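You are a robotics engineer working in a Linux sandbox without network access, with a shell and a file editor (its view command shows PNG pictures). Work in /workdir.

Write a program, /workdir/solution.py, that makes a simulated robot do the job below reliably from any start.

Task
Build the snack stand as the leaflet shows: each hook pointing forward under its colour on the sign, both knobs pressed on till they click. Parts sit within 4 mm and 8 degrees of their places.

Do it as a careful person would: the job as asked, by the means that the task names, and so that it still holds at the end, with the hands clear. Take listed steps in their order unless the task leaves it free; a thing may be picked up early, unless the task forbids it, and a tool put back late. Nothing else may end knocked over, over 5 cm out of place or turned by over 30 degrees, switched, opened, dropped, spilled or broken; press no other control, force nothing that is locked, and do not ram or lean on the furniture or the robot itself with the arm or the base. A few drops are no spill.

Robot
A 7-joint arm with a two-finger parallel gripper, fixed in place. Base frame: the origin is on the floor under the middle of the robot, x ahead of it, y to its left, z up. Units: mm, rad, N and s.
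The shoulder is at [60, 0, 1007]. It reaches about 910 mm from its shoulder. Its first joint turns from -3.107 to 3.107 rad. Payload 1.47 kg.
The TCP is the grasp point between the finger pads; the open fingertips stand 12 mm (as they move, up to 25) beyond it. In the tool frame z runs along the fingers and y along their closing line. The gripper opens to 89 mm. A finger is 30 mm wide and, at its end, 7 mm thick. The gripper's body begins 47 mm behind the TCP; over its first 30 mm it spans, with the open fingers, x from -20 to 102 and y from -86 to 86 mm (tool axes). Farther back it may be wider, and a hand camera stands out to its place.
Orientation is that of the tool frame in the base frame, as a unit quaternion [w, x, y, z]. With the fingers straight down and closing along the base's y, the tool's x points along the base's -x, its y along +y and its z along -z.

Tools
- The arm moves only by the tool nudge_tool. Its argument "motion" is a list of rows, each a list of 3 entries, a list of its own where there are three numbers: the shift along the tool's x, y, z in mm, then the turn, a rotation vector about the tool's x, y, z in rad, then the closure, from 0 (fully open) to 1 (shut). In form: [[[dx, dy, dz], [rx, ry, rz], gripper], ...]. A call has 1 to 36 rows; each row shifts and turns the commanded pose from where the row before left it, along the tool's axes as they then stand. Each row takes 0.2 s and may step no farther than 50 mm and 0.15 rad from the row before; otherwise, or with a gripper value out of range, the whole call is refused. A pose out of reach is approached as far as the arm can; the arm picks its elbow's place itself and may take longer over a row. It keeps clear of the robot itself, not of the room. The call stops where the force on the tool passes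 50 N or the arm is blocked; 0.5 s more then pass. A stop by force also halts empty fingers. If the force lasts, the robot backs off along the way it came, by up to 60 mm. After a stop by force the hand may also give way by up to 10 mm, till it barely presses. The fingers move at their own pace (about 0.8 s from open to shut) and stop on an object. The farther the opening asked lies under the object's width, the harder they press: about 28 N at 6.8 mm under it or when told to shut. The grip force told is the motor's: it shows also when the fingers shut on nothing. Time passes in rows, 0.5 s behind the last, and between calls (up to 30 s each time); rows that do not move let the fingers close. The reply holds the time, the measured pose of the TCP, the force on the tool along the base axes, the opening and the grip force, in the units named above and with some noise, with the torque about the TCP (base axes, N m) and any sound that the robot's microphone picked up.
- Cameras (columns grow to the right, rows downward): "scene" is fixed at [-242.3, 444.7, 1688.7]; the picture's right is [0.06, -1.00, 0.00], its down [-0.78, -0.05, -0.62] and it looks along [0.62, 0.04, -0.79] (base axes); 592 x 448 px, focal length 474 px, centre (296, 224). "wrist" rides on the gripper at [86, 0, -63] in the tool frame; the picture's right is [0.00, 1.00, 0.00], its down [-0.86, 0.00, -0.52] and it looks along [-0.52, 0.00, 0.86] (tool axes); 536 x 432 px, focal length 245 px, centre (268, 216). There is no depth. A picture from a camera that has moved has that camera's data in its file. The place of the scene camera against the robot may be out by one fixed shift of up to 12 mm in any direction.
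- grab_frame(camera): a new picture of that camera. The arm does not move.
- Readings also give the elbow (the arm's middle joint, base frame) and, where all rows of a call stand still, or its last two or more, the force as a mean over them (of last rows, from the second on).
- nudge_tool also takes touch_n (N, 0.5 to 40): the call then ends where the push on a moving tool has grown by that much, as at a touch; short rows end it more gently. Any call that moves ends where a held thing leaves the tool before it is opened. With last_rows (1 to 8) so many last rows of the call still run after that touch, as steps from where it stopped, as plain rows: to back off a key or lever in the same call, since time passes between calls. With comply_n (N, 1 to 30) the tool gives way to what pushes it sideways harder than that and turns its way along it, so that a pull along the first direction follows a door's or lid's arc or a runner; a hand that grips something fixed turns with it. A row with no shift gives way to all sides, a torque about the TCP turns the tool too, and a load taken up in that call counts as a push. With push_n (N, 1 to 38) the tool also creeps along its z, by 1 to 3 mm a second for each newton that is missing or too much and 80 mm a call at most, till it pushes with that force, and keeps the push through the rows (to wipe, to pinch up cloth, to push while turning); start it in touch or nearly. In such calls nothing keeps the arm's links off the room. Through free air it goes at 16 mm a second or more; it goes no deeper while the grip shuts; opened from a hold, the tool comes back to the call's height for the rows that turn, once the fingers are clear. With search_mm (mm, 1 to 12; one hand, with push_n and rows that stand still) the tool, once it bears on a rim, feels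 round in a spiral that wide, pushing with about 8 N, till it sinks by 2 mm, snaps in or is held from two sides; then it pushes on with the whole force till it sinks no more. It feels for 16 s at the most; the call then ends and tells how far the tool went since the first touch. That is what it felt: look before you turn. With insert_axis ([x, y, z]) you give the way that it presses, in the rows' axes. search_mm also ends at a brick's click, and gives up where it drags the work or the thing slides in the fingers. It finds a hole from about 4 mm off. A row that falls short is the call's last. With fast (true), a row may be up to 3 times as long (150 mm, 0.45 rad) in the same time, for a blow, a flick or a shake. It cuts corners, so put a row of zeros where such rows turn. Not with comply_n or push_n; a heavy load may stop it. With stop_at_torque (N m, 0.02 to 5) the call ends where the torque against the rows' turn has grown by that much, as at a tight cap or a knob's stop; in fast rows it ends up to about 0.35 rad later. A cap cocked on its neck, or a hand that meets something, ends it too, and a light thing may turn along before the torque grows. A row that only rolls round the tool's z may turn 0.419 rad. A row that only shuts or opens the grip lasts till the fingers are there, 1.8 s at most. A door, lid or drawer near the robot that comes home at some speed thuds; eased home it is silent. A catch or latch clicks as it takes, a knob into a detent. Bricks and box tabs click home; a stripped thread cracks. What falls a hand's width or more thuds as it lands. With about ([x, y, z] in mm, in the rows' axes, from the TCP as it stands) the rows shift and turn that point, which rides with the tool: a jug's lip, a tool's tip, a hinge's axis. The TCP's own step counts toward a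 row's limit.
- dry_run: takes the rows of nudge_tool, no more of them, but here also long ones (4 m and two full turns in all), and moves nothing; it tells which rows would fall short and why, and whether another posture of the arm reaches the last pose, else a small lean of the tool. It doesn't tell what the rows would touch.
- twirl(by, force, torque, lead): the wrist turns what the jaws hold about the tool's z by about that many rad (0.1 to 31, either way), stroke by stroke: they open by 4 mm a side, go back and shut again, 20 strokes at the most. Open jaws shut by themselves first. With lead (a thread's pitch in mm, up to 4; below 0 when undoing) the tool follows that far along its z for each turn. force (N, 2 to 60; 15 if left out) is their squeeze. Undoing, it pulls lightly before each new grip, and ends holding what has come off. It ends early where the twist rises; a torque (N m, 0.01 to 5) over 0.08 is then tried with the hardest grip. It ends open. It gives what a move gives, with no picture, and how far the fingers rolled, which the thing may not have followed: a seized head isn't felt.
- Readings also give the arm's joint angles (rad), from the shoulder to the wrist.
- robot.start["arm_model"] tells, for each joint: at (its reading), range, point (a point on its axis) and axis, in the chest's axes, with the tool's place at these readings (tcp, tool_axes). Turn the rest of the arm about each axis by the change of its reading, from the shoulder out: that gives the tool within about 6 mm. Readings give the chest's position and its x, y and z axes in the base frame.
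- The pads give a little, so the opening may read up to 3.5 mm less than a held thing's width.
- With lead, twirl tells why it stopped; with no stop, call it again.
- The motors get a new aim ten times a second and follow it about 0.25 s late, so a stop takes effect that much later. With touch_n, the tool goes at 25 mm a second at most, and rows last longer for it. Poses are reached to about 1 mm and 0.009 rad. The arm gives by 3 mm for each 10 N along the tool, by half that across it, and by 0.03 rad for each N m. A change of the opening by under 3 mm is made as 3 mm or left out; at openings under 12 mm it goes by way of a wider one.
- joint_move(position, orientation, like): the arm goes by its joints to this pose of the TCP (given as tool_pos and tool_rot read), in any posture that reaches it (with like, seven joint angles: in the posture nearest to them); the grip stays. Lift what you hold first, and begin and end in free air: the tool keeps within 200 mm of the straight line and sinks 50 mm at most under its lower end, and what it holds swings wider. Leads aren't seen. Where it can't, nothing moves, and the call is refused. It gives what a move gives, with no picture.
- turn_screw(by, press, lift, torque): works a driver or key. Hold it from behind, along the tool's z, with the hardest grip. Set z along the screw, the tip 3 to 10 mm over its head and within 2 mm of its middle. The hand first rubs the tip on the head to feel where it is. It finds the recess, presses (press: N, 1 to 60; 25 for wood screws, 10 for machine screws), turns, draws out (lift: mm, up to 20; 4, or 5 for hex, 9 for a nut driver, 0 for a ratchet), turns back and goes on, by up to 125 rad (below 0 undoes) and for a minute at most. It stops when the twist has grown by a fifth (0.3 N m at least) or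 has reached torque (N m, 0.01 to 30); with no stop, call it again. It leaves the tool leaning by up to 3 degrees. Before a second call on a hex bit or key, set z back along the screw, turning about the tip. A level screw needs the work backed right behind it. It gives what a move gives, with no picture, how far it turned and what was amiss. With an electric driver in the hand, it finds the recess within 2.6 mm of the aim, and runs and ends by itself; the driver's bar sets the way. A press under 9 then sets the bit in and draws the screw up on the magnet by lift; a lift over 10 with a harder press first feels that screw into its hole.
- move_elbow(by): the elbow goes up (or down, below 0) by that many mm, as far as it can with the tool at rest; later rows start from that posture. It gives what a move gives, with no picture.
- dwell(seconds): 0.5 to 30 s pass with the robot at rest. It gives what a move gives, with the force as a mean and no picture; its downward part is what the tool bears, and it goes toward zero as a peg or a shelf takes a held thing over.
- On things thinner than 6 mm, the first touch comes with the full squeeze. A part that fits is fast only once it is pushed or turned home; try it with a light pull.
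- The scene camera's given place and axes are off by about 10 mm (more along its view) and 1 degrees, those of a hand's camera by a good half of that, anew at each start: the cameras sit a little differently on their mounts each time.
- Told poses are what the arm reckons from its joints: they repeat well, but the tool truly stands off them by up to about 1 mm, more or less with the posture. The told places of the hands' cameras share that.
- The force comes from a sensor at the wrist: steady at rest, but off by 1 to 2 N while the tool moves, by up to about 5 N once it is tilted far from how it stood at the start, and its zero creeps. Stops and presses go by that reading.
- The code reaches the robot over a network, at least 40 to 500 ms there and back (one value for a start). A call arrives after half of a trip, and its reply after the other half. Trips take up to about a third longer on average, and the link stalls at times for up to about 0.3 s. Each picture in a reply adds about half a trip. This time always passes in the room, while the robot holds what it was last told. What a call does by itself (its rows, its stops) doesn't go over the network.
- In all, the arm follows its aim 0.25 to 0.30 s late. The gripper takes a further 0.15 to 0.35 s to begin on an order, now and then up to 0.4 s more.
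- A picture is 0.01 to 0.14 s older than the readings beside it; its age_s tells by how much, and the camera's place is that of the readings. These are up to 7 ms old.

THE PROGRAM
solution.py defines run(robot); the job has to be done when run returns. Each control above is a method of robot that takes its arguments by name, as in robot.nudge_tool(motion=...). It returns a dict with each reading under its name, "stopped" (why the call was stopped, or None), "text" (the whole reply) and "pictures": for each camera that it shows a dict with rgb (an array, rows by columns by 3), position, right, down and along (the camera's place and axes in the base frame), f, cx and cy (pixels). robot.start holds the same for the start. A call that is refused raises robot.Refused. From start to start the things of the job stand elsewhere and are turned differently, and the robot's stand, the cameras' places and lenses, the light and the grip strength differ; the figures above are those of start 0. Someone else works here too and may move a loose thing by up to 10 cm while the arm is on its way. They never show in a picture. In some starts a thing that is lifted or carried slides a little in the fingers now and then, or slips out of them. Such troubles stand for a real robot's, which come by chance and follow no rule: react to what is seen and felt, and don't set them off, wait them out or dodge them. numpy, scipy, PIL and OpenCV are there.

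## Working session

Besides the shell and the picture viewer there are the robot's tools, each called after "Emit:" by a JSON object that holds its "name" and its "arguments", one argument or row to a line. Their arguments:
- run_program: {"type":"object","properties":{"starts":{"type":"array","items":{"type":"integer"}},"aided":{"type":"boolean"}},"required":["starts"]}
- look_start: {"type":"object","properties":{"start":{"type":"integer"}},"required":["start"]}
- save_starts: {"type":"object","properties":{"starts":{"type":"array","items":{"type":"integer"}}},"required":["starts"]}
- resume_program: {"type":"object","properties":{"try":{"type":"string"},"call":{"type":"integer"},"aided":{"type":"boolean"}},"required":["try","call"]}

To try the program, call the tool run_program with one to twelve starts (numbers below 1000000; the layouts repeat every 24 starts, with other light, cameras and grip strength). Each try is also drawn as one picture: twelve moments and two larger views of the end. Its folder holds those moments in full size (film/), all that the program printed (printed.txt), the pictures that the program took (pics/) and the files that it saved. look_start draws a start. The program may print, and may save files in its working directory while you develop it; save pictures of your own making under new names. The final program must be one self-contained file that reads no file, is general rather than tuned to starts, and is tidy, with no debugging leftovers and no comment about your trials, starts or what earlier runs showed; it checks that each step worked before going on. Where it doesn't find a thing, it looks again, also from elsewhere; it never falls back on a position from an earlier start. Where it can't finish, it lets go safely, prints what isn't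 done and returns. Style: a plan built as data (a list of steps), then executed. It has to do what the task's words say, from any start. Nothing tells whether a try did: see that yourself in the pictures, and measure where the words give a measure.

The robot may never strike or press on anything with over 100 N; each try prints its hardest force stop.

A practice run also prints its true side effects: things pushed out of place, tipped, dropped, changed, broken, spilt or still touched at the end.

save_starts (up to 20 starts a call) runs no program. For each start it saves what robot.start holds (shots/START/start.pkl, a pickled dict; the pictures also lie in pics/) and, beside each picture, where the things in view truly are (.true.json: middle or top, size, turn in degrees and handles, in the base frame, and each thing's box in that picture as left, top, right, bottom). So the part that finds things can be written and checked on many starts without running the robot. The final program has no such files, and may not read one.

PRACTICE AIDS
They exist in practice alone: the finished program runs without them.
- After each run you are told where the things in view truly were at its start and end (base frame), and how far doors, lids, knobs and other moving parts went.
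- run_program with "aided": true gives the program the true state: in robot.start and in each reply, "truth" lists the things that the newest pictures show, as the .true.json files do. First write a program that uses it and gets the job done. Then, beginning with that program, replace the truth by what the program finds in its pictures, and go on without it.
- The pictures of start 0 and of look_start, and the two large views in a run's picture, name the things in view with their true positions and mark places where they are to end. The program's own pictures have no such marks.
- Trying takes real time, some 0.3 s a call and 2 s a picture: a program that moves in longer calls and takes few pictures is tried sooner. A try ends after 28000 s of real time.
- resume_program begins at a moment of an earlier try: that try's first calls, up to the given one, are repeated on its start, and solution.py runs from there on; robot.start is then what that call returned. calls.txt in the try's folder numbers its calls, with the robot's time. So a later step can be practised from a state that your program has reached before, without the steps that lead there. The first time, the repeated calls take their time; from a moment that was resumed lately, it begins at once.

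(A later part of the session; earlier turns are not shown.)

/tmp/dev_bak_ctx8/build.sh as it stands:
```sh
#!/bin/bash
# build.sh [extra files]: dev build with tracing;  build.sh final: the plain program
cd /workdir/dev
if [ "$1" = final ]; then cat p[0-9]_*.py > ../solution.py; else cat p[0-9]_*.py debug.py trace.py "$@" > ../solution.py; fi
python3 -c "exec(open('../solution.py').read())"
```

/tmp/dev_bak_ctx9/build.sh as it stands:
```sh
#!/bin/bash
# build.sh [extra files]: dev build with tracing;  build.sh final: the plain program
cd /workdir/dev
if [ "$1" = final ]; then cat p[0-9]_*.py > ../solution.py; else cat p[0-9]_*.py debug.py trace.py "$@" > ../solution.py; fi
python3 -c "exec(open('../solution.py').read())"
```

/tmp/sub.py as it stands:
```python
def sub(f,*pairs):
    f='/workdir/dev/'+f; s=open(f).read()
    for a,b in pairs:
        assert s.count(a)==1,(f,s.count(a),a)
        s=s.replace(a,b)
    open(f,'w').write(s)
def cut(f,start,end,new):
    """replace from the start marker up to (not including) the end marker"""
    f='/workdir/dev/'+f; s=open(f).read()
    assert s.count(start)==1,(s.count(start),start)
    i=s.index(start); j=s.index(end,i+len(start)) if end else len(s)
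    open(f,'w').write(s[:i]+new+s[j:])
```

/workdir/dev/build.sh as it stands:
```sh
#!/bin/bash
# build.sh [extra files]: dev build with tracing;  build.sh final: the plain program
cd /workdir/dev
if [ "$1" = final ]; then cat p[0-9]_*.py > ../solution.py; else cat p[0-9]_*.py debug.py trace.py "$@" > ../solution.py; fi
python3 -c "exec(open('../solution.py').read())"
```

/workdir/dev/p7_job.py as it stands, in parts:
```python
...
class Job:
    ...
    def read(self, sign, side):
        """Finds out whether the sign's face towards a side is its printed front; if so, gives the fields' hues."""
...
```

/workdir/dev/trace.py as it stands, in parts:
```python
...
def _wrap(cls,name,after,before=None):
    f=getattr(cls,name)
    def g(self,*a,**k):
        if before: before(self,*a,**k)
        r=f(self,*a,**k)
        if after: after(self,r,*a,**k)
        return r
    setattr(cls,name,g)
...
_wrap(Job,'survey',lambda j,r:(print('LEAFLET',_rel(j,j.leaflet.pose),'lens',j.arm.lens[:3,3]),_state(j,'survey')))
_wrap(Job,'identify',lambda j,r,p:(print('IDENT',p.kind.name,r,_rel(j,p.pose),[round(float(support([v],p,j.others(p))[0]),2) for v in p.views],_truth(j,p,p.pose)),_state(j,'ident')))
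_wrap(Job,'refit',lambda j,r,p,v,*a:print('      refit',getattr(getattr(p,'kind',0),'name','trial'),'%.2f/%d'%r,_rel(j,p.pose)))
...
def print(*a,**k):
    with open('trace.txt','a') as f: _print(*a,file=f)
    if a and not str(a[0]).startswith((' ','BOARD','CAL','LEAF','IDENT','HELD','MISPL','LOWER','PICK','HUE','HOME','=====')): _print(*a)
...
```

Emit:
{"name": "run_program", "arguments": {
  "starts": [48,49,50,51,52,53,54,55],
  "aided": true
}}

```text
start 48: the program ran to its end; ended at 87 s after 39 calls; force stops 0; side effects: none; picture: runs/030_start48/film.png
truly, at the start (base frame, mm): stand post middle [633.0, 350.0, 880.0], turned -45.0 degrees; stand post middle [696.0, 287.0, 880.0], turned -45.0 degrees; packet hook middle [636.0, 155.0, 778.0], turned -45.0 degrees; packet hook middle [523.0, 268.0, 778.0], turned -45.0 degrees; packet hook middle [579.0, 212.0, 778.0], turned -45.0 degrees; hook rail middle [127.0, 655.0, 760.0], turned 147.0 degrees; snack sign middle [226.0, 686.0, 784.0], turned -45.0 degrees; end knob middle [414.0, 334.0, 760.0], turned 53.0 degrees; end knob middle [453.0, 292.0, 760.0], turned 58.0 degrees; grey work board middle [392.0, 435.0, 761.0], turned -45.0 degrees; stand foot middle [433.0, 476.0, 768.0], turned -45.0 degrees
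truly, at the end (base frame, mm): stand post middle [633.0, 350.0, 880.0], turned -45.0 degrees; stand post middle [696.0, 287.0, 880.0], turned -45.0 degrees; packet hook middle [636.0, 155.0, 778.0], turned -45.0 degrees; packet hook middle [523.0, 268.0, 778.0], turned -45.0 degrees; packet hook middle [579.0, 212.0, 778.0], turned -45.0 degrees; hook rail middle [127.0, 655.0, 760.0], turned 147.0 degrees; snack sign middle [226.0, 686.0, 784.0], turned -45.0 degrees; end knob middle [414.0, 334.0, 760.0], turned 53.0 degrees; end knob middle [453.0, 292.0, 760.0], turned 58.0 degrees; grey work board middle [392.0, 435.0, 761.0], turned -45.0 degrees; stand foot middle [433.0, 476.0, 768.0], turned -45.0 degrees; stand leaflet middle [341.0, 866.0, 873.0], turned -45.0 degrees
Traceback (most recent call last):
  File "solution.py", line 2138, in run
    try: _run(Spy(robot))
         ~~~~^^^^^^^^^^^^
  File "solution.py", line 2057, in run
    undone = execute(Job(robot, seats), make_plan(seats))
  File "solution.py", line 2044, in execute
    step.act(job, *step.args)
    ~~~~~~~~^^^^^^^^^^^^^^^^^
  File "solution.py", line 2130, in act
    return f(job,*a)
  File "solution.py", line 1679, in take_stock
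    self.locate(part)
    ~~~~~~~~~~~^^^^^^
  File "solution.py", line 1666, in locate
    if self.identify(part, least):
       ~~~~~~~~~~~~~^^^^^^^^^^^^^
  File "solution.py", line 2098, in g
    if after: after(self,r,*a,**k)
              ~~~~~^^^^^^^^^^^^^^^
TypeError: <lambda>() takes 3 positional arguments but 4 were given

start 49: the program ran to its end; ended at 88 s after 44 calls; force stops 0; side effects: none; picture: runs/030_start49/film.png
truly, at the start (base frame, mm): stand post middle [668.0, 315.0, 880.0], turned -45.0 degrees; stand post middle [732.0, 251.0, 880.0], turned -45.0 degrees; packet hook middle [671.0, 120.0, 778.0], turned -45.0 degrees; packet hook middle [558.0, 233.0, 778.0], turned -45.0 degrees; packet hook middle [614.0, 176.0, 778.0], turned -45.0 degrees; hook rail middle [124.0, 586.0, 760.0], turned 137.0 degrees; snack sign middle [262.0, 651.0, 784.0], turned -45.0 degrees; end knob middle [325.0, 300.0, 760.0], turned -129.0 degrees; end knob middle [396.0, 255.0, 760.0], turned -150.0 degrees; grey work board middle [428.0, 400.0, 761.0], turned -45.0 degrees; stand foot middle [468.0, 440.0, 768.0], turned -45.0 degrees
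truly, at the end (base frame, mm): stand post middle [668.0, 315.0, 880.0], turned -45.0 degrees; stand post middle [732.0, 251.0, 880.0], turned -45.0 degrees; packet hook middle [671.0, 120.0, 778.0], turned -45.0 degrees; packet hook middle [558.0, 233.0, 778.0], turned -45.0 degrees; packet hook middle [614.0, 176.0, 778.0], turned -45.0 degrees; hook rail middle [124.0, 586.0, 760.0], turned 137.0 degrees; snack sign middle [262.0, 651.0, 784.0], turned -45.0 degrees; end knob middle [325.0, 300.0, 760.0], turned -129.0 degrees; end knob middle [396.0, 255.0, 760.0], turned -150.0 degrees; stand leaflet middle [364.0, 845.0, 873.0], turned -45.0 degrees; grey work board middle [428.0, 400.0, 761.0], turned -45.0 degrees; stand foot middle [468.0, 440.0, 768.0], turned -45.0 degrees
Traceback (most recent call last):
  File "solution.py", line 2138, in run
    try: _run(Spy(robot))
         ~~~~^^^^^^^^^^^^
  File "solution.py", line 2057, in run
    undone = execute(Job(robot, seats), make_plan(seats))
  File "solution.py", line 2044, in execute
    step.act(job, *step.args)
    ~~~~~~~~^^^^^^^^^^^^^^^^^
  File "solution.py", line 2130, in act
    return f(job,*a)
  File "solution.py", line 1679, in take_stock
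    self.locate(part)
    ~~~~~~~~~~~^^^^^^
  File "solution.py", line 1666, in locate
    if self.identify(part, least):
       ~~~~~~~~~~~~~^^^^^^^^^^^^^
  File "solution.py", line 2098, in g
    if after: after(self,r,*a,**k)
              ~~~~~^^^^^^^^^^^^^^^
TypeError: <lambda>() takes 3 positional arguments but 4 were given

start 50: the program ran to its end; ended at 103 s after 44 calls; force stops 0; side effects: none; picture: runs/030_start50/film.png
truly, at the start (base frame, mm): stand post middle [545.0, -300.0, 880.0], turned -90.0 degrees; stand post middle [545.0, -390.0, 880.0], turned -90.0 degrees; packet hook middle [409.0, -440.0, 778.0], turned -90.0 degrees; packet hook middle [409.0, -280.0, 778.0], turned -90.0 degrees; packet hook middle [409.0, -360.0, 778.0], turned -90.0 degrees; hook rail middle [312.0, 268.0, 760.0], turned 94.0 degrees; snack sign middle [495.0, 225.0, 784.0], turned -90.0 degrees; end knob middle [311.0, 2.0, 760.0], turned 5.0 degrees; end knob middle [276.0, -258.0, 760.0], turned 148.0 degrees
truly, at the end (base frame, mm): stand post middle [545.0, -390.0, 880.0], turned -90.0 degrees; packet hook middle [409.0, -440.0, 778.0], turned -90.0 degrees; packet hook middle [409.0, -280.0, 778.0], turned -90.0 degrees; packet hook middle [409.0, -360.0, 778.0], turned -90.0 degrees; hook rail middle [312.0, 268.0, 760.0], turned 94.0 degrees; snack sign middle [495.0, 225.0, 784.0], turned -90.0 degrees; end knob middle [311.0, 2.0, 760.0], turned 5.0 degrees; end knob middle [276.0, -258.0, 760.0], turned 148.0 degrees; stand leaflet middle [706.0, 280.0, 873.0], turned -90.0 degrees; grey work board middle [435.0, -70.0, 761.0], turned -90.0 degrees
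truly, parts that move: left curtain slides from 0 (shut) to 806 (open) mm: 644.6 at the start, 644.6 to 644.6 on the way, 644.6 at the end
Traceback (most recent call last):
  File "solution.py", line 2138, in run
    try: _run(Spy(robot))
         ~~~~^^^^^^^^^^^^
  File "solution.py", line 2057, in run
    undone = execute(Job(robot, seats), make_plan(seats))
  File "solution.py", line 2044, in execute
    step.act(job, *step.args)
    ~~~~~~~~^^^^^^^^^^^^^^^^^
  File "solution.py", line 2130, in act
    return f(job,*a)
  File "solution.py", line 1679, in take_stock
    self.locate(part)
    ~~~~~~~~~~~^^^^^^
  File "solution.py", line 1666, in locate
    if self.identify(part, least):
       ~~~~~~~~~~~~~^^^^^^^^^^^^^
  File "solution.py", line 2098, in g
    if after: after(self,r,*a,**k)
              ~~~~~^^^^^^^^^^^^^^^
TypeError: <lambda>() takes 3 positional arguments but 4 were given

start 51: the program ran to its end; ended at 81 s after 35 calls; force stops 0; side effects: none; picture: runs/030_start51/film.png
truly, at the start (base frame, mm): stand post middle [633.0, 279.0, 880.0], turned -45.0 degrees; stand post middle [696.0, 216.0, 880.0], turned -45.0 degrees; packet hook middle [636.0, 84.0, 778.0], turned -45.0 degrees; packet hook middle [523.0, 197.0, 778.0], turned -45.0 degrees; packet hook middle [579.0, 141.0, 778.0], turned -45.0 degrees; hook rail middle [225.0, 669.0, 760.0], turned -43.0 degrees; snack sign middle [226.0, 615.0, 784.0], turned -45.0 degrees; end knob middle [405.0, 201.0, 760.0], turned -22.0 degrees; end knob middle [391.0, 256.0, 760.0], turned -105.0 degrees
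truly, at the end (base frame, mm): stand post middle [633.0, 279.0, 880.0], turned -45.0 degrees; stand post middle [696.0, 216.0, 880.0], turned -45.0 degrees; packet hook middle [636.0, 84.0, 778.0], turned -45.0 degrees; packet hook middle [523.0, 197.0, 778.0], turned -45.0 degrees; packet hook middle [579.0, 141.0, 778.0], turned -45.0 degrees; hook rail middle [225.0, 669.0, 760.0], turned -43.0 degrees; snack sign middle [226.0, 615.0, 784.0], turned -45.0 degrees; stand leaflet middle [339.0, 792.0, 873.0], turned -45.0 degrees; stand foot middle [433.0, 405.0, 768.0], turned -45.0 degrees; grey work board middle [392.0, 364.0, 761.0], turned -45.0 degrees
truly, parts that move: left curtain slides from 0 (shut) to 806 (open) mm: 644.6 at the start, 644.6 to 644.6 on the way, 644.6 at the end
Traceback (most recent call last):
  File "solution.py", line 2138, in run
    try: _run(Spy(robot))
         ~~~~^^^^^^^^^^^^
  File "solution.py", line 2057, in run
    undone = execute(Job(robot, seats), make_plan(seats))
  File "solution.py", line 2044, in execute
    step.act(job, *step.args)
    ~~~~~~~~^^^^^^^^^^^^^^^^^
  File "solution.py", line 2130, in act
    return f(job,*a)
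  File "solution.py", line 1679, in take_stock
    self.locate(part)
    ~~~~~~~~~~~^^^^^^
  File "solution.py", line 1666, in locate
    if self.identify(part, least):
       ~~~~~~~~~~~~~^^^^^^^^^^^^^
  File "solution.py", line 2098, in g
    if after: after(self,r,*a,**k)
              ~~~~~^^^^^^^^^^^^^^^
TypeError: <lambda>() takes 3 positional arguments but 4 were given

start 52: the program ran to its end; ended at 109 s after 39 calls; force stops 0; side effects: none; picture: runs/030_start52/film.png
truly, at the start (base frame, mm): stand post middle [668.0, 315.0, 880.0], turned -45.0 degrees; stand post middle [732.0, 251.0, 880.0], turned -45.0 degrees; packet hook middle [671.0, 120.0, 778.0], turned -45.0 degrees; packet hook middle [558.0, 233.0, 778.0], turned -45.0 degrees; packet hook middle [615.0, 176.0, 778.0], turned -45.0 degrees; hook rail middle [198.0, 610.0, 760.0], turned 147.0 degrees; snack sign middle [262.0, 651.0, 784.0], turned -45.0 degrees; end knob middle [343.0, 298.0, 760.0], turned 7.0 degrees; end knob middle [386.0, 257.0, 760.0], turned 93.0 degrees
truly, at the end (base frame, mm): stand post middle [668.0, 315.0, 880.0], turned -45.0 degrees; stand post middle [732.0, 251.0, 880.0], turned -45.0 degrees; packet hook middle [671.0, 120.0, 778.0], turned -45.0 degrees; packet hook middle [558.0, 233.0, 778.0], turned -45.0 degrees; packet hook middle [615.0, 176.0, 778.0], turned -45.0 degrees; hook rail middle [198.0, 610.0, 760.0], turned 147.0 degrees; snack sign middle [262.0, 651.0, 784.0], turned -45.0 degrees; end knob middle [343.0, 298.0, 760.0], turned 7.0 degrees; end knob middle [386.0, 257.0, 760.0], turned 93.0 degrees; stand leaflet middle [374.0, 827.0, 873.0], turned -45.0 degrees; stand foot middle [468.0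, 440.0, 768.0], turned -45.0 degrees; grey work board middle [428.0, 400.0, 761.0], turned -45.0 degrees
Traceback (most recent call last):
  File "solution.py", line 2138, in run
    try: _run(Spy(robot))
         ~~~~^^^^^^^^^^^^
  File "solution.py", line 2057, in run
    undone = execute(Job(robot, seats), make_plan(seats))
  File "solution.py", line 2044, in execute
    step.act(job, *step.args)
    ~~~~~~~~^^^^^^^^^^^^^^^^^
  File "solution.py", line 2130, in act
    return f(job,*a)
  File "solution.py", line 1679, in take_stock
    self.locate(part)
    ~~~~~~~~~~~^^^^^^
  File "solution.py", line 1666, in locate
    if self.identify(part, least):
       ~~~~~~~~~~~~~^^^^^^^^^^^^^
  File "solution.py", line 2098, in g
    if after: after(self,r,*a,**k)
              ~~~~~^^^^^^^^^^^^^^^
TypeError: <lambda>() takes 3 positional arguments but 4 were given

start 53: the program ran to its end; ended at 96 s after 38 calls; force stops 0; side effects: none; picture: runs/030_start53/film.png
truly, at the start (base frame, mm): stand post middle [668.0, 244.0, 880.0], turned -45.0 degrees; stand post middle [732.0, 180.0, 880.0], turned -45.0 degrees; packet hook middle [671.0, 49.0, 778.0], turned -45.0 degrees; packet hook middle [558.0, 162.0, 778.0], turned -45.0 degrees; packet hook middle [615.0, 106.0, 778.0], turned -45.0 degrees; hook rail middle [170.0, 488.0, 760.0], turned -45.0 degrees; snack sign middle [262.0, 580.0, 784.0], turned -45.0 degrees; end knob middle [338.0, 245.0, 760.0], turned 170.0 degrees; end knob middle [411.0, 84.0, 754.0], turned -82.0 degrees; grey work board middle [428.0, 329.0, 761.0], turned -45.0 degrees; stand foot middle [468.0, 370.0, 768.0], turned -45.0 degrees
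truly, at the end (base frame, mm): stand post middle [668.0, 244.0, 880.0], turned -45.0 degrees; stand post middle [732.0, 180.0, 880.0], turned -45.0 degrees; packet hook middle [558.0, 162.0, 778.0], turned -45.0 degrees; packet hook middle [615.0, 106.0, 778.0], turned -45.0 degrees; hook rail middle [170.0, 488.0, 760.0], turned -45.0 degrees; snack sign middle [262.0, 580.0, 784.0], turned -45.0 degrees; end knob middle [338.0, 245.0, 760.0], turned 170.0 degrees; end knob middle [411.0, 84.0, 754.0], turned -82.0 degrees; grey work board middle [428.0, 329.0, 761.0], turned -45.0 degrees; stand foot middle [468.0, 370.0, 768.0], turned -45.0 degrees; stand leaflet middle [363.0, 775.0, 873.0], turned -46.0 degrees
truly, parts that move: left curtain slides from 0 (shut) to 806 (open) mm: 644.6 at the start, 644.6 to 644.6 on the way, 644.6 at the end
Traceback (most recent call last):
  File "solution.py", line 2138, in run
    try: _run(Spy(robot))
         ~~~~^^^^^^^^^^^^
  File "solution.py", line 2057, in run
    undone = execute(Job(robot, seats), make_plan(seats))
  File "solution.py", line 2044, in execute
    step.act(job, *step.args)
    ~~~~~~~~^^^^^^^^^^^^^^^^^
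  File "solution.py", line 2130, in act
    return f(job,*a)
  File "solution.py", line 1679, in take_stock
    self.locate(part)
    ~~~~~~~~~~~^^^^^^
  File "solution.py", line 1666, in locate
    if self.identify(part, least):
       ~~~~~~~~~~~~~^^^^^^^^^^^^^
  File "solution.py", line 2098, in g
    if after: after(self,r,*a,**k)
              ~~~~~^^^^^^^^^^^^^^^
TypeError: <lambda>() takes 3 positional arguments but 4 were given

start 54: the program ran to its end; ended at 82 s after 32 calls; force stops 0; side effects: none; picture: runs/030_start54/film.png
truly, at the start (base frame, mm): stand post middle [633.0, 279.0, 880.0], turned -45.0 degrees; stand post middle [697.0, 216.0, 880.0], turned -45.0 degrees; packet hook middle [636.0, 84.0, 778.0], turned -45.0 degrees; packet hook middle [523.0, 197.0, 778.0], turned -45.0 degrees; packet hook middle [579.0, 141.0, 778.0], turned -45.0 degrees; hook rail middle [134.0, 523.0, 760.0], turned -45.0 degrees; snack sign middle [226.0, 615.0, 784.0], turned -45.0 degrees; end knob middle [212.0, 325.0, 760.0], turned 179.0 degrees; end knob middle [370.0, 196.0, 761.0], turned 84.0 degrees
truly, at the end (base frame, mm): stand post middle [633.0, 279.0, 880.0], turned -45.0 degrees; stand post middle [697.0, 216.0, 880.0], turned -45.0 degrees; packet hook middle [636.0, 84.0, 778.0], turned -45.0 degrees; packet hook middle [523.0, 197.0, 778.0], turned -45.0 degrees; packet hook middle [579.0, 141.0, 778.0], turned -45.0 degrees; hook rail middle [134.0, 523.0, 760.0], turned -45.0 degrees; snack sign middle [226.0, 615.0, 784.0], turned -45.0 degrees; end knob middle [212.0, 325.0, 760.0], turned 179.0 degrees; stand leaflet middle [355.0, 784.0, 873.0], turned -44.0 degrees; grey work board middle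 [392.0, 364.0, 761.0], turned -45.0 degrees; stand foot middle [433.0, 405.0, 768.0], turned -45.0 degrees
truly, parts that move: left curtain slides from 0 (shut) to 806 (open) mm: 644.6 at the start, 644.6 to 644.6 on the way, 644.6 at the end
Traceback (most recent call last):
  File "solution.py", line 2138, in run
    try: _run(Spy(robot))
         ~~~~^^^^^^^^^^^^
  File "solution.py", line 2057, in run
    undone = execute(Job(robot, seats), make_plan(seats))
  File "solution.py", line 2044, in execute
    step.act(job, *step.args)
    ~~~~~~~~^^^^^^^^^^^^^^^^^
  File "solution.py", line 2130, in act
    return f(job,*a)
  File "solution.py", line 1679, in take_stock
    self.locate(part)
    ~~~~~~~~~~~^^^^^^
  File "solution.py", line 1666, in locate
    if self.identify(part, least):
       ~~~~~~~~~~~~~^^^^^^^^^^^^^
  File "solution.py", line 2098, in g
    if after: after(self,r,*a,**k)
              ~~~~~^^^^^^^^^^^^^^^
TypeError: <lambda>() takes 3 positional arguments but 4 were given

start 55: the program ran to its end; ended at 95 s after 37 calls; force stops 0; side effects: none; picture: runs/030_start55/film.png
truly, at the start (base frame, mm): stand post middle [633.0, 279.0, 880.0], turned -45.0 degrees; stand post middle [696.0, 216.0, 880.0], turned -45.0 degrees; packet hook middle [636.0, 84.0, 778.0], turned -45.0 degrees; packet hook middle [523.0, 197.0, 778.0], turned -45.0 degrees; packet hook middle [579.0, 141.0, 778.0], turned -45.0 degrees; hook rail middle [92.0, 595.0, 760.0], turned -23.0 degrees; snack sign middle [226.0, 615.0, 784.0], turned -45.0 degrees; end knob middle [376.0, 277.0, 760.0], turned -40.0 degrees; end knob middle [192.0, 355.0, 760.0], turned 23.0 degrees; grey work board middle [392.0, 364.0, 761.0],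 turned -45.0 degrees; stand foot middle [433.0, 405.0, 768.0], turned -45.0 degrees
truly, at the end (base frame, mm): stand post middle [633.0, 279.0, 880.0], turned -45.0 degrees; stand post middle [696.0, 216.0, 880.0], turned -45.0 degrees; packet hook middle [636.0, 84.0, 778.0], turned -45.0 degrees; packet hook middle [523.0, 197.0, 778.0], turned -45.0 degrees; packet hook middle [579.0, 141.0, 778.0], turned -45.0 degrees; hook rail middle [92.0, 595.0, 760.0], turned -23.0 degrees; snack sign middle [226.0, 615.0, 784.0], turned -45.0 degrees; end knob middle [376.0, 277.0, 760.0], turned -40.0 degrees; end knob middle [192.0, 355.0, 760.0], turned 23.0 degrees; stand leaflet middle [339.0, 792.0, 873.0], turned -45.0 degrees
truly, parts that move: left curtain slides from 0 (shut) to 806 (open) mm: 644.6 at the start, 644.6 to 644.6 on the way, 644.6 at the end
Traceback (most recent call last):
  File "solution.py", line 2138, in run
    try: _run(Spy(robot))
         ~~~~^^^^^^^^^^^^
  File "solution.py", line 2057, in run
    undone = execute(Job(robot, seats), make_plan(seats))
  File "solution.py", line 2044, in execute
    step.act(job, *step.args)
    ~~~~~~~~^^^^^^^^^^^^^^^^^
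  File "solution.py", line 2130, in act
    return f(job,*a)
  File "solution.py", line 1679, in take_stock
    self.locate(part)
    ~~~~~~~~~~~^^^^^^
  File "solution.py", line 1666, in locate
    if self.identify(part, least):
       ~~~~~~~~~~~~~^^^^^^^^^^^^^
  File "solution.py", line 2098, in g
    if after: after(self,r,*a,**k)
              ~~~~~^^^^^^^^^^^^^^^
TypeError: <lambda>() takes 3 positional arguments but 4 were given
```

```bash
cd /workdir/dev; python3 - <<'E'
exec(open('/tmp/sub.py').read())
sub('trace.py',("_wrap(Job,'identify',lambda j,r,p:","_wrap(Job,'identify',lambda j,r,p,*a:"),
("        if before: before(self,*a,**k)\n        r=f(self,*a,**k)\n        if after: after(self,r,*a,**k)\n",
"        try: before and before(self,*a,**k)\n        except Exception as e: print('   tracebug',name,e)\n        r=f(self,*a,**k)\n        try: after and after(self,r,*a,**k)\n        except Exception as e: print('   tracebug',name,e)\n"))
E
./build.sh; rm -rf ../runs/030_*
```

```text
(no output)
```

Emit:
{"name": "run_program", "arguments": {
  "starts": [48,49,50,51,52,53,54,55],
  "aided": true
}}

```text
start 48: the program ran to its end; ended at 782 s after 430 calls; force stops 0; side effects: none; picture: runs/031_start48/film.png
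truly, at the start (base frame, mm): stand post middle [633.0, 350.0, 880.0], turned -45.0 degrees; stand post middle [696.0, 287.0, 880.0], turned -45.0 degrees; packet hook middle [636.0, 155.0, 778.0], turned -45.0 degrees; packet hook middle [523.0, 268.0, 778.0], turned -45.0 degrees; packet hook middle [579.0, 212.0, 778.0], turned -45.0 degrees; hook rail middle [127.0, 655.0, 760.0], turned 147.0 degrees; snack sign middle [226.0, 686.0, 784.0], turned -45.0 degrees; end knob middle [414.0, 334.0, 760.0], turned 53.0 degrees; end knob middle [453.0, 292.0, 760.0], turned 58.0 degrees; grey work board middle [392.0, 435.0, 761.0], turned -45.0 degrees; stand foot middle [433.0, 476.0, 768.0], turned -45.0 degrees
truly, at the end (base frame, mm): stand post middle [375.0, 594.0, 886.0], turned -16.0 degrees; stand post middle [551.0, 417.0, 886.0], turned -30.0 degrees; packet hook middle [373.0, 531.0, 931.0], turned -45.0 degrees; packet hook middle [429.0, 474.0, 931.0], turned -45.0 degrees; packet hook middle [485.0, 418.0, 933.0], turned -45.0 degrees; hook rail middle [463.0, 506.0, 926.0], turned -45.0 degrees; snack sign middle [463.0, 506.0, 972.0], turned -45.0 degrees; end knob middle [551.0, 417.0, 1022.0], turned -93.0 degrees; end knob middle [375.0, 594.0, 1022.0], turned -132.0 degrees; grey work board middle [392.0, 435.0, 761.0], turned -45.0 degrees; stand foot middle [433.0, 476.0, 768.0], turned -45.0 degrees
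truly, parts that move: left curtain slides from 0 (shut) to 806 (open) mm: 644.6 at the start, 644.6 to 644.6 on the way, 644.6 at the end
the stand is built

start 49: the program ran to its end; ended at 786 s after 434 calls; force stops 0; side effects: none; picture: runs/031_start49/film.png
truly, at the start (base frame, mm): stand post middle [668.0, 315.0, 880.0], turned -45.0 degrees; stand post middle [732.0, 251.0, 880.0], turned -45.0 degrees; packet hook middle [671.0, 120.0, 778.0], turned -45.0 degrees; packet hook middle [558.0, 233.0, 778.0], turned -45.0 degrees; packet hook middle [614.0, 176.0, 778.0], turned -45.0 degrees; hook rail middle [124.0, 586.0, 760.0], turned 137.0 degrees; snack sign middle [262.0, 651.0, 784.0], turned -45.0 degrees; end knob middle [325.0, 300.0, 760.0], turned -129.0 degrees; end knob middle [396.0, 255.0, 760.0], turned -150.0 degrees; grey work board middle [428.0, 400.0, 761.0], turned -45.0 degrees; stand foot middle [468.0, 440.0, 768.0], turned -45.0 degrees
truly, at the end (base frame, mm): stand post middle [410.0, 559.0, 886.0], turned -16.0 degrees; stand post middle [587.0, 382.0, 886.0], turned -31.0 degrees; packet hook middle [411.0, 494.0, 933.0], turned -45.0 degrees; packet hook middle [467.0, 438.0, 932.0], turned -45.0 degrees; packet hook middle [521.0, 384.0, 932.0], turned -45.0 degrees; hook rail middle [499.0, 471.0, 926.0], turned -45.0 degrees; snack sign middle [499.0, 470.0, 972.0], turned -45.0 degrees; end knob middle [587.0, 382.0, 1022.0], turned -154.0 degrees; end knob middle [410.0, 559.0, 1022.0], turned -131.0 degrees; grey work board middle [428.0, 400.0, 761.0], turned -45.0 degrees; stand foot middle [468.0, 440.0, 768.0], turned -45.0 degrees
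truly, parts that move: left curtain slides from 0 (shut) to 806 (open) mm: 644.6 at the start, 644.6 to 644.6 on the way, 644.6 at the end
the stand is built

start 50: the program ran to its end; ended at 905 s after 459 calls; force stops 0; side effects: none; picture: runs/031_start50/film.png
truly, at the start (base frame, mm): stand post middle [545.0, -300.0, 880.0], turned -90.0 degrees; stand post middle [545.0, -390.0, 880.0], turned -90.0 degrees; packet hook middle [409.0, -440.0, 778.0], turned -90.0 degrees; packet hook middle [409.0, -280.0, 778.0], turned -90.0 degrees; packet hook middle [409.0, -360.0, 778.0], turned -90.0 degrees; hook rail middle [312.0, 268.0, 760.0], turned 94.0 degrees; snack sign middle [495.0, 225.0, 784.0], turned -90.0 degrees; end knob middle [311.0, 2.0, 760.0], turned 5.0 degrees; end knob middle [276.0, -258.0, 760.0], turned 148.0 degrees
truly, at the end (base frame, mm): stand post middle [535.0, 55.0, 886.0], turned -37.0 degrees; stand post middle [535.0, -195.0, 886.0], turned -75.0 degrees; packet hook middle [489.0, 8.0, 932.0], turned -90.0 degrees; packet hook middle [489.0, -71.0, 932.0], turned -90.0 degrees; packet hook middle [489.0, -148.0, 932.0], turned -90.0 degrees; hook rail middle [535.0, -71.0, 926.0], turned 90.0 degrees; snack sign middle [535.0, -70.0, 972.0], turned -90.0 degrees; end knob middle [535.0, -195.0, 1022.0], turned -116.0 degrees; end knob middle [535.0, 55.0, 1022.0], turned 115.0 degrees; grey work board middle [435.0, -70.0, 761.0], turned -90.0 degrees; stand foot middle [492.0, -70.0, 768.0], turned -90.0 degrees
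truly, parts that move: left curtain slides from 0 (shut) to 806 (open) mm: 644.6 at the start, 644.6 to 644.6 on the way, 644.6 at the end
the stand is built

start 51: the program ran to its end; ended at 1666 s after 863 calls; force stops 2, the hardest at 72 N; side effects: none; picture: runs/031_start51/film.png
truly, at the start (base frame, mm): stand post middle [633.0, 279.0, 880.0], turned -45.0 degrees; stand post middle [696.0, 216.0, 880.0], turned -45.0 degrees; packet hook middle [636.0, 84.0, 778.0], turned -45.0 degrees; packet hook middle [523.0, 197.0, 778.0], turned -45.0 degrees; packet hook middle [579.0, 141.0, 778.0], turned -45.0 degrees; hook rail middle [225.0, 669.0, 760.0], turned -43.0 degrees; snack sign middle [226.0, 615.0, 784.0], turned -45.0 degrees; end knob middle [405.0, 201.0, 760.0], turned -22.0 degrees; end knob middle [391.0, 256.0, 760.0], turned -105.0 degrees
truly, at the end (base frame, mm): stand post middle [332.0, 551.0, 886.0], turned -30.0 degrees; stand post middle [505.0, 370.0, 886.0], turned -17.0 degrees; packet hook middle [332.0, 484.0, 932.0], turned -46.0 degrees; packet hook middle [386.0, 428.0, 932.0], turned -46.0 degrees; packet hook middle [438.0, 373.0, 932.0], turned -46.0 degrees; hook rail middle [419.0, 460.0, 926.0], turned -46.0 degrees; snack sign middle [551.0, 293.0, 761.0], turned -36.0 degrees; end knob middle [410.0, 202.0, 760.0], turned 38.0 degrees; end knob middle [394.0, 254.0, 761.0], turned -18.0 degrees; grey work board middle [394.0, 363.0, 761.0], turned -45.0 degrees; stand foot middle [388.0, 431.0, 768.0], turned -46.0 degrees
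truly, parts that move: left curtain slides from 0 (shut) to 806 (open) mm: 644.6 at the start, 644.6 to 644.6 on the way, 644.6 at the end
fit the sign: the sign does not go in
check the hooks: the hand met something on its way
fit the sign: a sign is not found
FOLLOWED foot [399.18 388.24 749.13] [-12.8, 20.6, 0.0] [0, 0, -2]
check the hooks: stopped in row 8: the force on the tool passed its limit at 54 N (the readings are from after the stop); the commanded pose is now the measured one
check the hooks: the left hook is not seen in its place
FOLLOWED foot [419.1  389.08 749.13] [0.7, 35.2, 0.0] [0, 0, 7]
fit the left hook: stopped in row 36: the force on the tool passed its limit at 72 N (the readings are from after the stop); the commanded pose is now the measured one
FOLLOWED foot [347.79 392.09 749.13] [-51.9, -13.0, 0.0] [0, 0, -23]
check the hooks: the middle hook is not seen in its place
check the hooks: the right hook is not seen in its place
not done: check the hooks, fit the sign, fit the left knob, press the left knob on, fit the right knob, press the right knob on, check the stand

start 52: the program ran to its end; ended at 1000 s after 440 calls; force stops 0; side effects: none; picture: runs/031_start52/film.png
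truly, at the start (base frame, mm): stand post middle [668.0, 315.0, 880.0], turned -45.0 degrees; stand post middle [732.0, 251.0, 880.0], turned -45.0 degrees; packet hook middle [671.0, 120.0, 778.0], turned -45.0 degrees; packet hook middle [558.0, 233.0, 778.0], turned -45.0 degrees; packet hook middle [615.0, 176.0, 778.0], turned -45.0 degrees; hook rail middle [198.0, 610.0, 760.0], turned 147.0 degrees; snack sign middle [262.0, 651.0, 784.0], turned -45.0 degrees; end knob middle [343.0, 298.0, 760.0], turned 7.0 degrees; end knob middle [386.0, 257.0, 760.0], turned 93.0 degrees
truly, at the end (base frame, mm): stand post middle [410.0, 559.0, 886.0], turned -15.0 degrees; stand post middle [587.0, 382.0, 886.0], turned -29.0 degrees; packet hook middle [412.0, 493.0, 931.0], turned -45.0 degrees; packet hook middle [467.0, 438.0, 931.0], turned -45.0 degrees; packet hook middle [523.0, 382.0, 932.0], turned -45.0 degrees; hook rail middle [499.0, 471.0, 926.0], turned 135.0 degrees; snack sign middle [498.0, 470.0, 972.0], turned -45.0 degrees; end knob middle [587.0, 382.0, 1022.0], turned -132.0 degrees; end knob middle [410.0, 559.0, 1022.0], turned -131.0 degrees; grey work board middle [428.0, 400.0, 761.0], turned -45.0 degrees; stand foot middle [468.0, 440.0, 768.0], turned -45.0 degrees
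truly, parts that move: left curtain slides from 0 (shut) to 806 (open) mm: 644.6 at the start, 644.6 to 644.6 on the way, 644.6 at the end
fit the middle hook: the hook is not where it was
the stand is built

start 53: the program ran to its end; ended at 780 s after 420 calls; force stops 0; side effects: none; picture: runs/031_start53/film.png
truly, at the start (base frame, mm): stand post middle [668.0, 244.0, 880.0], turned -45.0 degrees; stand post middle [732.0, 180.0, 880.0], turned -45.0 degrees; packet hook middle [671.0, 49.0, 778.0], turned -45.0 degrees; packet hook middle [558.0, 162.0, 778.0], turned -45.0 degrees; packet hook middle [615.0, 106.0, 778.0], turned -45.0 degrees; hook rail middle [170.0, 488.0, 760.0], turned -45.0 degrees; snack sign middle [262.0, 580.0, 784.0], turned -45.0 degrees; end knob middle [338.0, 245.0, 760.0], turned 170.0 degrees; end knob middle [411.0, 84.0, 754.0], turned -82.0 degrees; grey work board middle [428.0, 329.0, 761.0], turned -45.0 degrees; stand foot middle [468.0, 370.0, 768.0], turned -45.0 degrees
truly, at the end (base frame, mm): stand post middle [410.0, 488.0, 886.0], turned -15.0 degrees; stand post middle [587.0, 311.0, 886.0], turned -29.0 degrees; packet hook middle [411.0, 423.0, 932.0], turned -45.0 degrees; packet hook middle [466.0, 368.0, 933.0], turned -45.0 degrees; packet hook middle [522.0, 313.0, 933.0], turned -45.0 degrees; hook rail middle [498.0, 400.0, 926.0], turned -45.0 degrees; snack sign middle [499.0, 399.0, 972.0], turned -45.0 degrees; end knob middle [410.0, 488.0, 1022.0], turned -138.0 degrees; end knob middle [587.0, 311.0, 1022.0], turned -40.0 degrees; grey work board middle [428.0, 329.0, 761.0], turned -45.0 degrees; stand foot middle [468.0, 370.0, 768.0], turned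 -45.0 degrees
truly, parts that move: left curtain slides from 0 (shut) to 806 (open) mm: 644.6 at the start, 644.6 to 644.6 on the way, 644.6 at the end
the stand is built

start 54: the program ran to its end; ended at 1233 s after 536 calls; force stops 0; side effects: none; picture: runs/031_start54/film.png
truly, at the start (base frame, mm): stand post middle [633.0, 279.0, 880.0], turned -45.0 degrees; stand post middle [697.0, 216.0, 880.0], turned -45.0 degrees; packet hook middle [636.0, 84.0, 778.0], turned -45.0 degrees; packet hook middle [523.0, 197.0, 778.0], turned -45.0 degrees; packet hook middle [579.0, 141.0, 778.0], turned -45.0 degrees; hook rail middle [134.0, 523.0, 760.0], turned -45.0 degrees; snack sign middle [226.0, 615.0, 784.0], turned -45.0 degrees; end knob middle [212.0, 325.0, 760.0], turned 179.0 degrees; end knob middle [370.0, 196.0, 761.0], turned 84.0 degrees
truly, at the end (base frame, mm): stand post middle [375.0, 523.0, 886.0], turned -16.0 degrees; stand post middle [551.0, 347.0, 886.0], turned -24.0 degrees; packet hook middle [374.0, 458.0, 932.0], turned -45.0 degrees; packet hook middle [430.0, 402.0, 932.0], turned -45.0 degrees; packet hook middle [486.0, 348.0, 933.0], turned -45.0 degrees; hook rail middle [463.0, 434.0, 926.0], turned -45.0 degrees; snack sign middle [463.0, 435.0, 972.0], turned -45.0 degrees; end knob middle [375.0, 523.0, 1022.0], turned -141.0 degrees; end knob middle [552.0, 347.0, 1022.0], turned -153.0 degrees; grey work board middle [392.0, 364.0, 761.0], turned -45.0 degrees; stand foot middle [433.0, 405.0, 768.0], turned -45.0 degrees
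truly, parts that move: left curtain slides from 0 (shut) to 806 (open) mm: 644.6 at the start, 644.6 to 644.6 on the way, 644.6 at the end
fit the right hook: stopped in row 14: the held thing left the tool; the commanded pose is now the measured one
fit the right hook: stopped in row 6: the held thing left the tool; the commanded pose is now the measured one
the stand is built

start 55: the program ran to its end; ended at 862 s after 411 calls; force stops 0; side effects: none; picture: runs/031_start55/film.png
truly, at the start (base frame, mm): stand post middle [633.0, 279.0, 880.0], turned -45.0 degrees; stand post middle [696.0, 216.0, 880.0], turned -45.0 degrees; packet hook middle [636.0, 84.0, 778.0], turned -45.0 degrees; packet hook middle [523.0, 197.0, 778.0], turned -45.0 degrees; packet hook middle [579.0, 141.0, 778.0], turned -45.0 degrees; hook rail middle [92.0, 595.0, 760.0], turned -23.0 degrees; snack sign middle [226.0, 615.0, 784.0], turned -45.0 degrees; end knob middle [376.0, 277.0, 760.0], turned -40.0 degrees; end knob middle [192.0, 355.0, 760.0], turned 23.0 degrees; grey work board middle [392.0, 364.0, 761.0], turned -45.0 degrees; stand foot middle [433.0, 405.0, 768.0], turned -45.0 degrees
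truly, at the end (base frame, mm): stand post middle [375.0, 523.0, 886.0], turned -14.0 degrees; stand post middle [551.0, 347.0, 886.0], turned -28.0 degrees; packet hook middle [377.0, 456.0, 932.0], turned -45.0 degrees; packet hook middle [432.0, 401.0, 932.0], turned -45.0 degrees; packet hook middle [487.0, 346.0, 932.0], turned -45.0 degrees; hook rail middle [463.0, 435.0, 926.0], turned -45.0 degrees; snack sign middle [463.0, 435.0, 972.0], turned -45.0 degrees; end knob middle [375.0, 523.0, 1022.0], turned -108.0 degrees; end knob middle [552.0, 347.0, 1022.0], turned -128.0 degrees; grey work board middle [392.0, 364.0, 761.0], turned -45.0 degrees; stand foot middle [433.0, 405.0, 768.0], turned -45.0 degrees
truly, parts that move: left curtain slides from 0 (shut) to 806 (open) mm: 644.6 at the start, 644.6 to 644.6 on the way, 644.6 at the end
the stand is built
```

```bash
cd /workdir/dev; cat tr.sh t2.sh; grep -n -E "=====|PICK|LOWERED|^fit|^check|FOLLOW" ../runs/031_start51/trace.txt | cut -c1-190 | head -80
```

```text
#!/bin/bash
# tr.sh run pattern n : trace lines from the first match of pattern on, compact
grep -v "refit\|picture" /workdir/runs/$1/trace.txt | sed -n "/$2/,\$p" | head -${3:-40} | sed -e 's/ M=\[[^]]*\]//' -e "s/{'touch_n': \([0-9.]*\)}/T\1/" -e 's/, /,/g' -e 's/  */ /g' | cut -c1-${4:-210}
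#!/bin/bash
/workdir/dev/tr.sh "$1" "$2" ${3:-20} 400 | sed -e 's/ q=\[[^]]*\]//; s/ ez=[0-9]*//; s/ t=[0-9.]*//' | cut -c1-${4:-170}
1:===== find the board call 0 cpu 0
48:===== find the parts call 30 cpu 10
363:===== secure the knobs call 66 cpu 29
367:===== read the sign call 68 cpu 30
387:===== fit the left post call 79 cpu 31
395:PICK post cost 0.1 (0, 0, 228) spot [0.0, 0.0, 8.0] tilt 0.26 -> 0.26 goal [-125.0, 100.0, 5.5] [0, 0, -1309]
417:LOWERED left 0.5 of 38 [-124.6, 100.0, 6.0] [0, -1, -1312]
443:===== fit the right post call 112 cpu 35
451:PICK post cost 0.1 (0, 0, 228) spot [0.0, 0.0, 8.0] tilt 0.26 -> 0.26 goal [125.0, 100.0, 5.5] [0, 0, 1440]
477:LOWERED left 1.0 of 38 [124.1, 99.7, 6.5] [3, 2, 1441]
491:===== fit the rail call 147 cpu 38
506:PICK sign cost 1.3 (-45, 0, 50) spot [0.0, 0.0, 8.0] tilt 0.00 -> 0.00 goal [-100.0, -130.0, 3.0] [0, 0, -3140]
532:LOWERED left -3.7 of 0 [-99.9, -129.2, -0.7] [-3, -1, 3139]
542:PICK rail cost 1.9 (-45, 0, 16) spot [-0.0, 0.0, 16.0] tilt 0.26 -> 0.26 goal [-0.0, 100.0, 165.5] [0, 0, 0]
566:LOWERED left 0.3 of 108 [0.8, 99.0, 165.8] [-2, 9, 2]
579:===== fit the left hook call 212 cpu 55
603:PICK hook cost 0.8 (0, 0, -4) spot [0.0, 0.0, 12.0] tilt 0.06 -> 0.00 goal [-78.0, 100.0, 199.5] [0, 0, 0]
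624:LOWERED left -0.9 of 22 [-78.0, 100.3, 198.6] [0, -2, -5]
640:===== fit the middle hook call 253 cpu 59
649:PICK hook cost 0.8 (0, 0, -4) spot [0.0, 0.0, 12.0] tilt 0.07 -> 0.00 goal [-0.0, 100.0, 199.5] [0, 0, 0]
670:LOWERED left -1.5 of 22 [-2.0, 99.2, 197.8] [-2, -1, -3]
684:===== fit the right hook call 283 cpu 62
692:PICK hook cost 0.8 (0, 0, -4) spot [0.0, 0.0, 12.0] tilt 0.03 -> 0.00 goal [78.0, 100.0, 199.5] [0, 0, 0]
715:LOWERED left 16.7 of 22 [79.2, 100.5, 216.2] [2, 0, -3]
730:LOWERED left -1.9 of 22 [79.2, 101.1, 197.6] [-2, -4, -4]
744:===== check the hooks call 323 cpu 65
755:===== fit the sign call 329 cpu 67
786:PICK sign cost 0.3 (45, 0, 50) spot [0.0, 0.0, 8.0] tilt 0.00 -> 0.00 goal [-0.0, 100.0, 187.5] [0, 0, 0]
820:LOWERED left 62.9 of 86 [1.1, 99.3, 250.4] [5, -8, 0]
829:LOWERED left 63.4 of 86 [0.3, 100.4, 250.9] [0, -4, 2]
839:LOWERED left 35.9 of 86 [0.5, 97.2, 223.4] [-2, 0, 1]
849:LOWERED left 63.4 of 86 [1.4, 99.0, 250.9] [4, -2, 10]
861:LOWERED left 63.1 of 86 [-0.0, 99.4, 250.6] [3, -3, 1]
870:LOWERED left 63.0 of 86 [1.2, 102.6, 250.5] [2, -5, 3]
879:LOWERED left 31.2 of 86 [0.0, 95.8, 218.7] [-2, 4, 2]
881:fit the sign: the sign does not go in
889:check the hooks: the hand met something on its way
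934:===== check the hooks call 445 cpu 82
945:===== fit the sign call 451 cpu 84
976:PICK sign cost 0.3 (45, 0, 50) spot [0.0, 0.0, 8.0] tilt 0.00 -> 0.00 goal [-0.0, 100.0, 187.5] [0, 0, 0]
1010:LOWERED left 62.5 of 86 [0.8, 98.5, 250.0] [-6, -7, 0]
1023:LOWERED left 63.1 of 86 [1.0, 100.6, 250.6] [2, -2, 2]
1032:LOWERED left 26.9 of 86 [1.6, 97.2, 214.4] [2, 1, 5]
1357:fit the sign: a sign is not found
1362:FOLLOWED foot [399.18 388.24 749.13] [-12.8, 20.6, 0.0] [0, 0, -2]
1363:===== check the hooks call 649 cpu 131
1414:check the hooks: stopped in row 8: the force on the tool passed its limit at 54 N (the readings are from after the stop); the commanded pose is now the measured one
1418:===== check the hooks call 665 cpu 135
1566:check the hooks: the left hook is not seen in its place
1571:FOLLOWED foot [419.1  389.08 749.13] [0.7, 35.2, 0.0] [0, 0, 7]
1572:===== fit the left hook call 686 cpu 154
1755:fit the left hook: stopped in row 36: the force on the tool passed its limit at 72 N (the readings are from after the stop); the commanded pose is now the measured one
1759:FOLLOWED foot [347.79 392.09 749.13] [-51.9, -13.0, 0.0] [0, 0, -23]
1760:===== fit the left hook call 718 cpu 170
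1997:PICK hook cost 0.9 (0, 0, -4) spot [0.0, 0.0, 12.0] tilt 0.04 -> 0.00 goal [-127.6, 88.7, 199.5] [0, 0, -23]
2018:LOWERED left -0.8 of 22 [-127.1, 88.8, 198.7] [-1, 0, -25]
2033:===== check the hooks call 767 cpu 201
2135:check the hooks: the middle hook is not seen in its place
2139:===== fit the middle hook call 783 cpu 212
2147:PICK hook cost 0.8 (0, 0, -4) spot [0.0, 0.0, 12.0] tilt 0.07 -> 0.00 goal [-49.7, 87.0, 199.5] [0, 0, -23]
2168:LOWERED left 0.0 of 22 [-48.4, 86.3, 199.3] [2, 1, -26]
2182:===== check the hooks call 812 cpu 215
2232:check the hooks: the right hook is not seen in its place
2236:===== fit the right hook call 825 cpu 219
2244:PICK hook cost 0.8 (0, 0, -4) spot [0.0, 0.0, 12.0] tilt 0.06 -> 0.00 goal [28.3, 85.2, 199.5] [0, 0, -23]
2266:LOWERED left -0.1 of 22 [28.2, 84.6, 199.2] [4, -3, -18]
```

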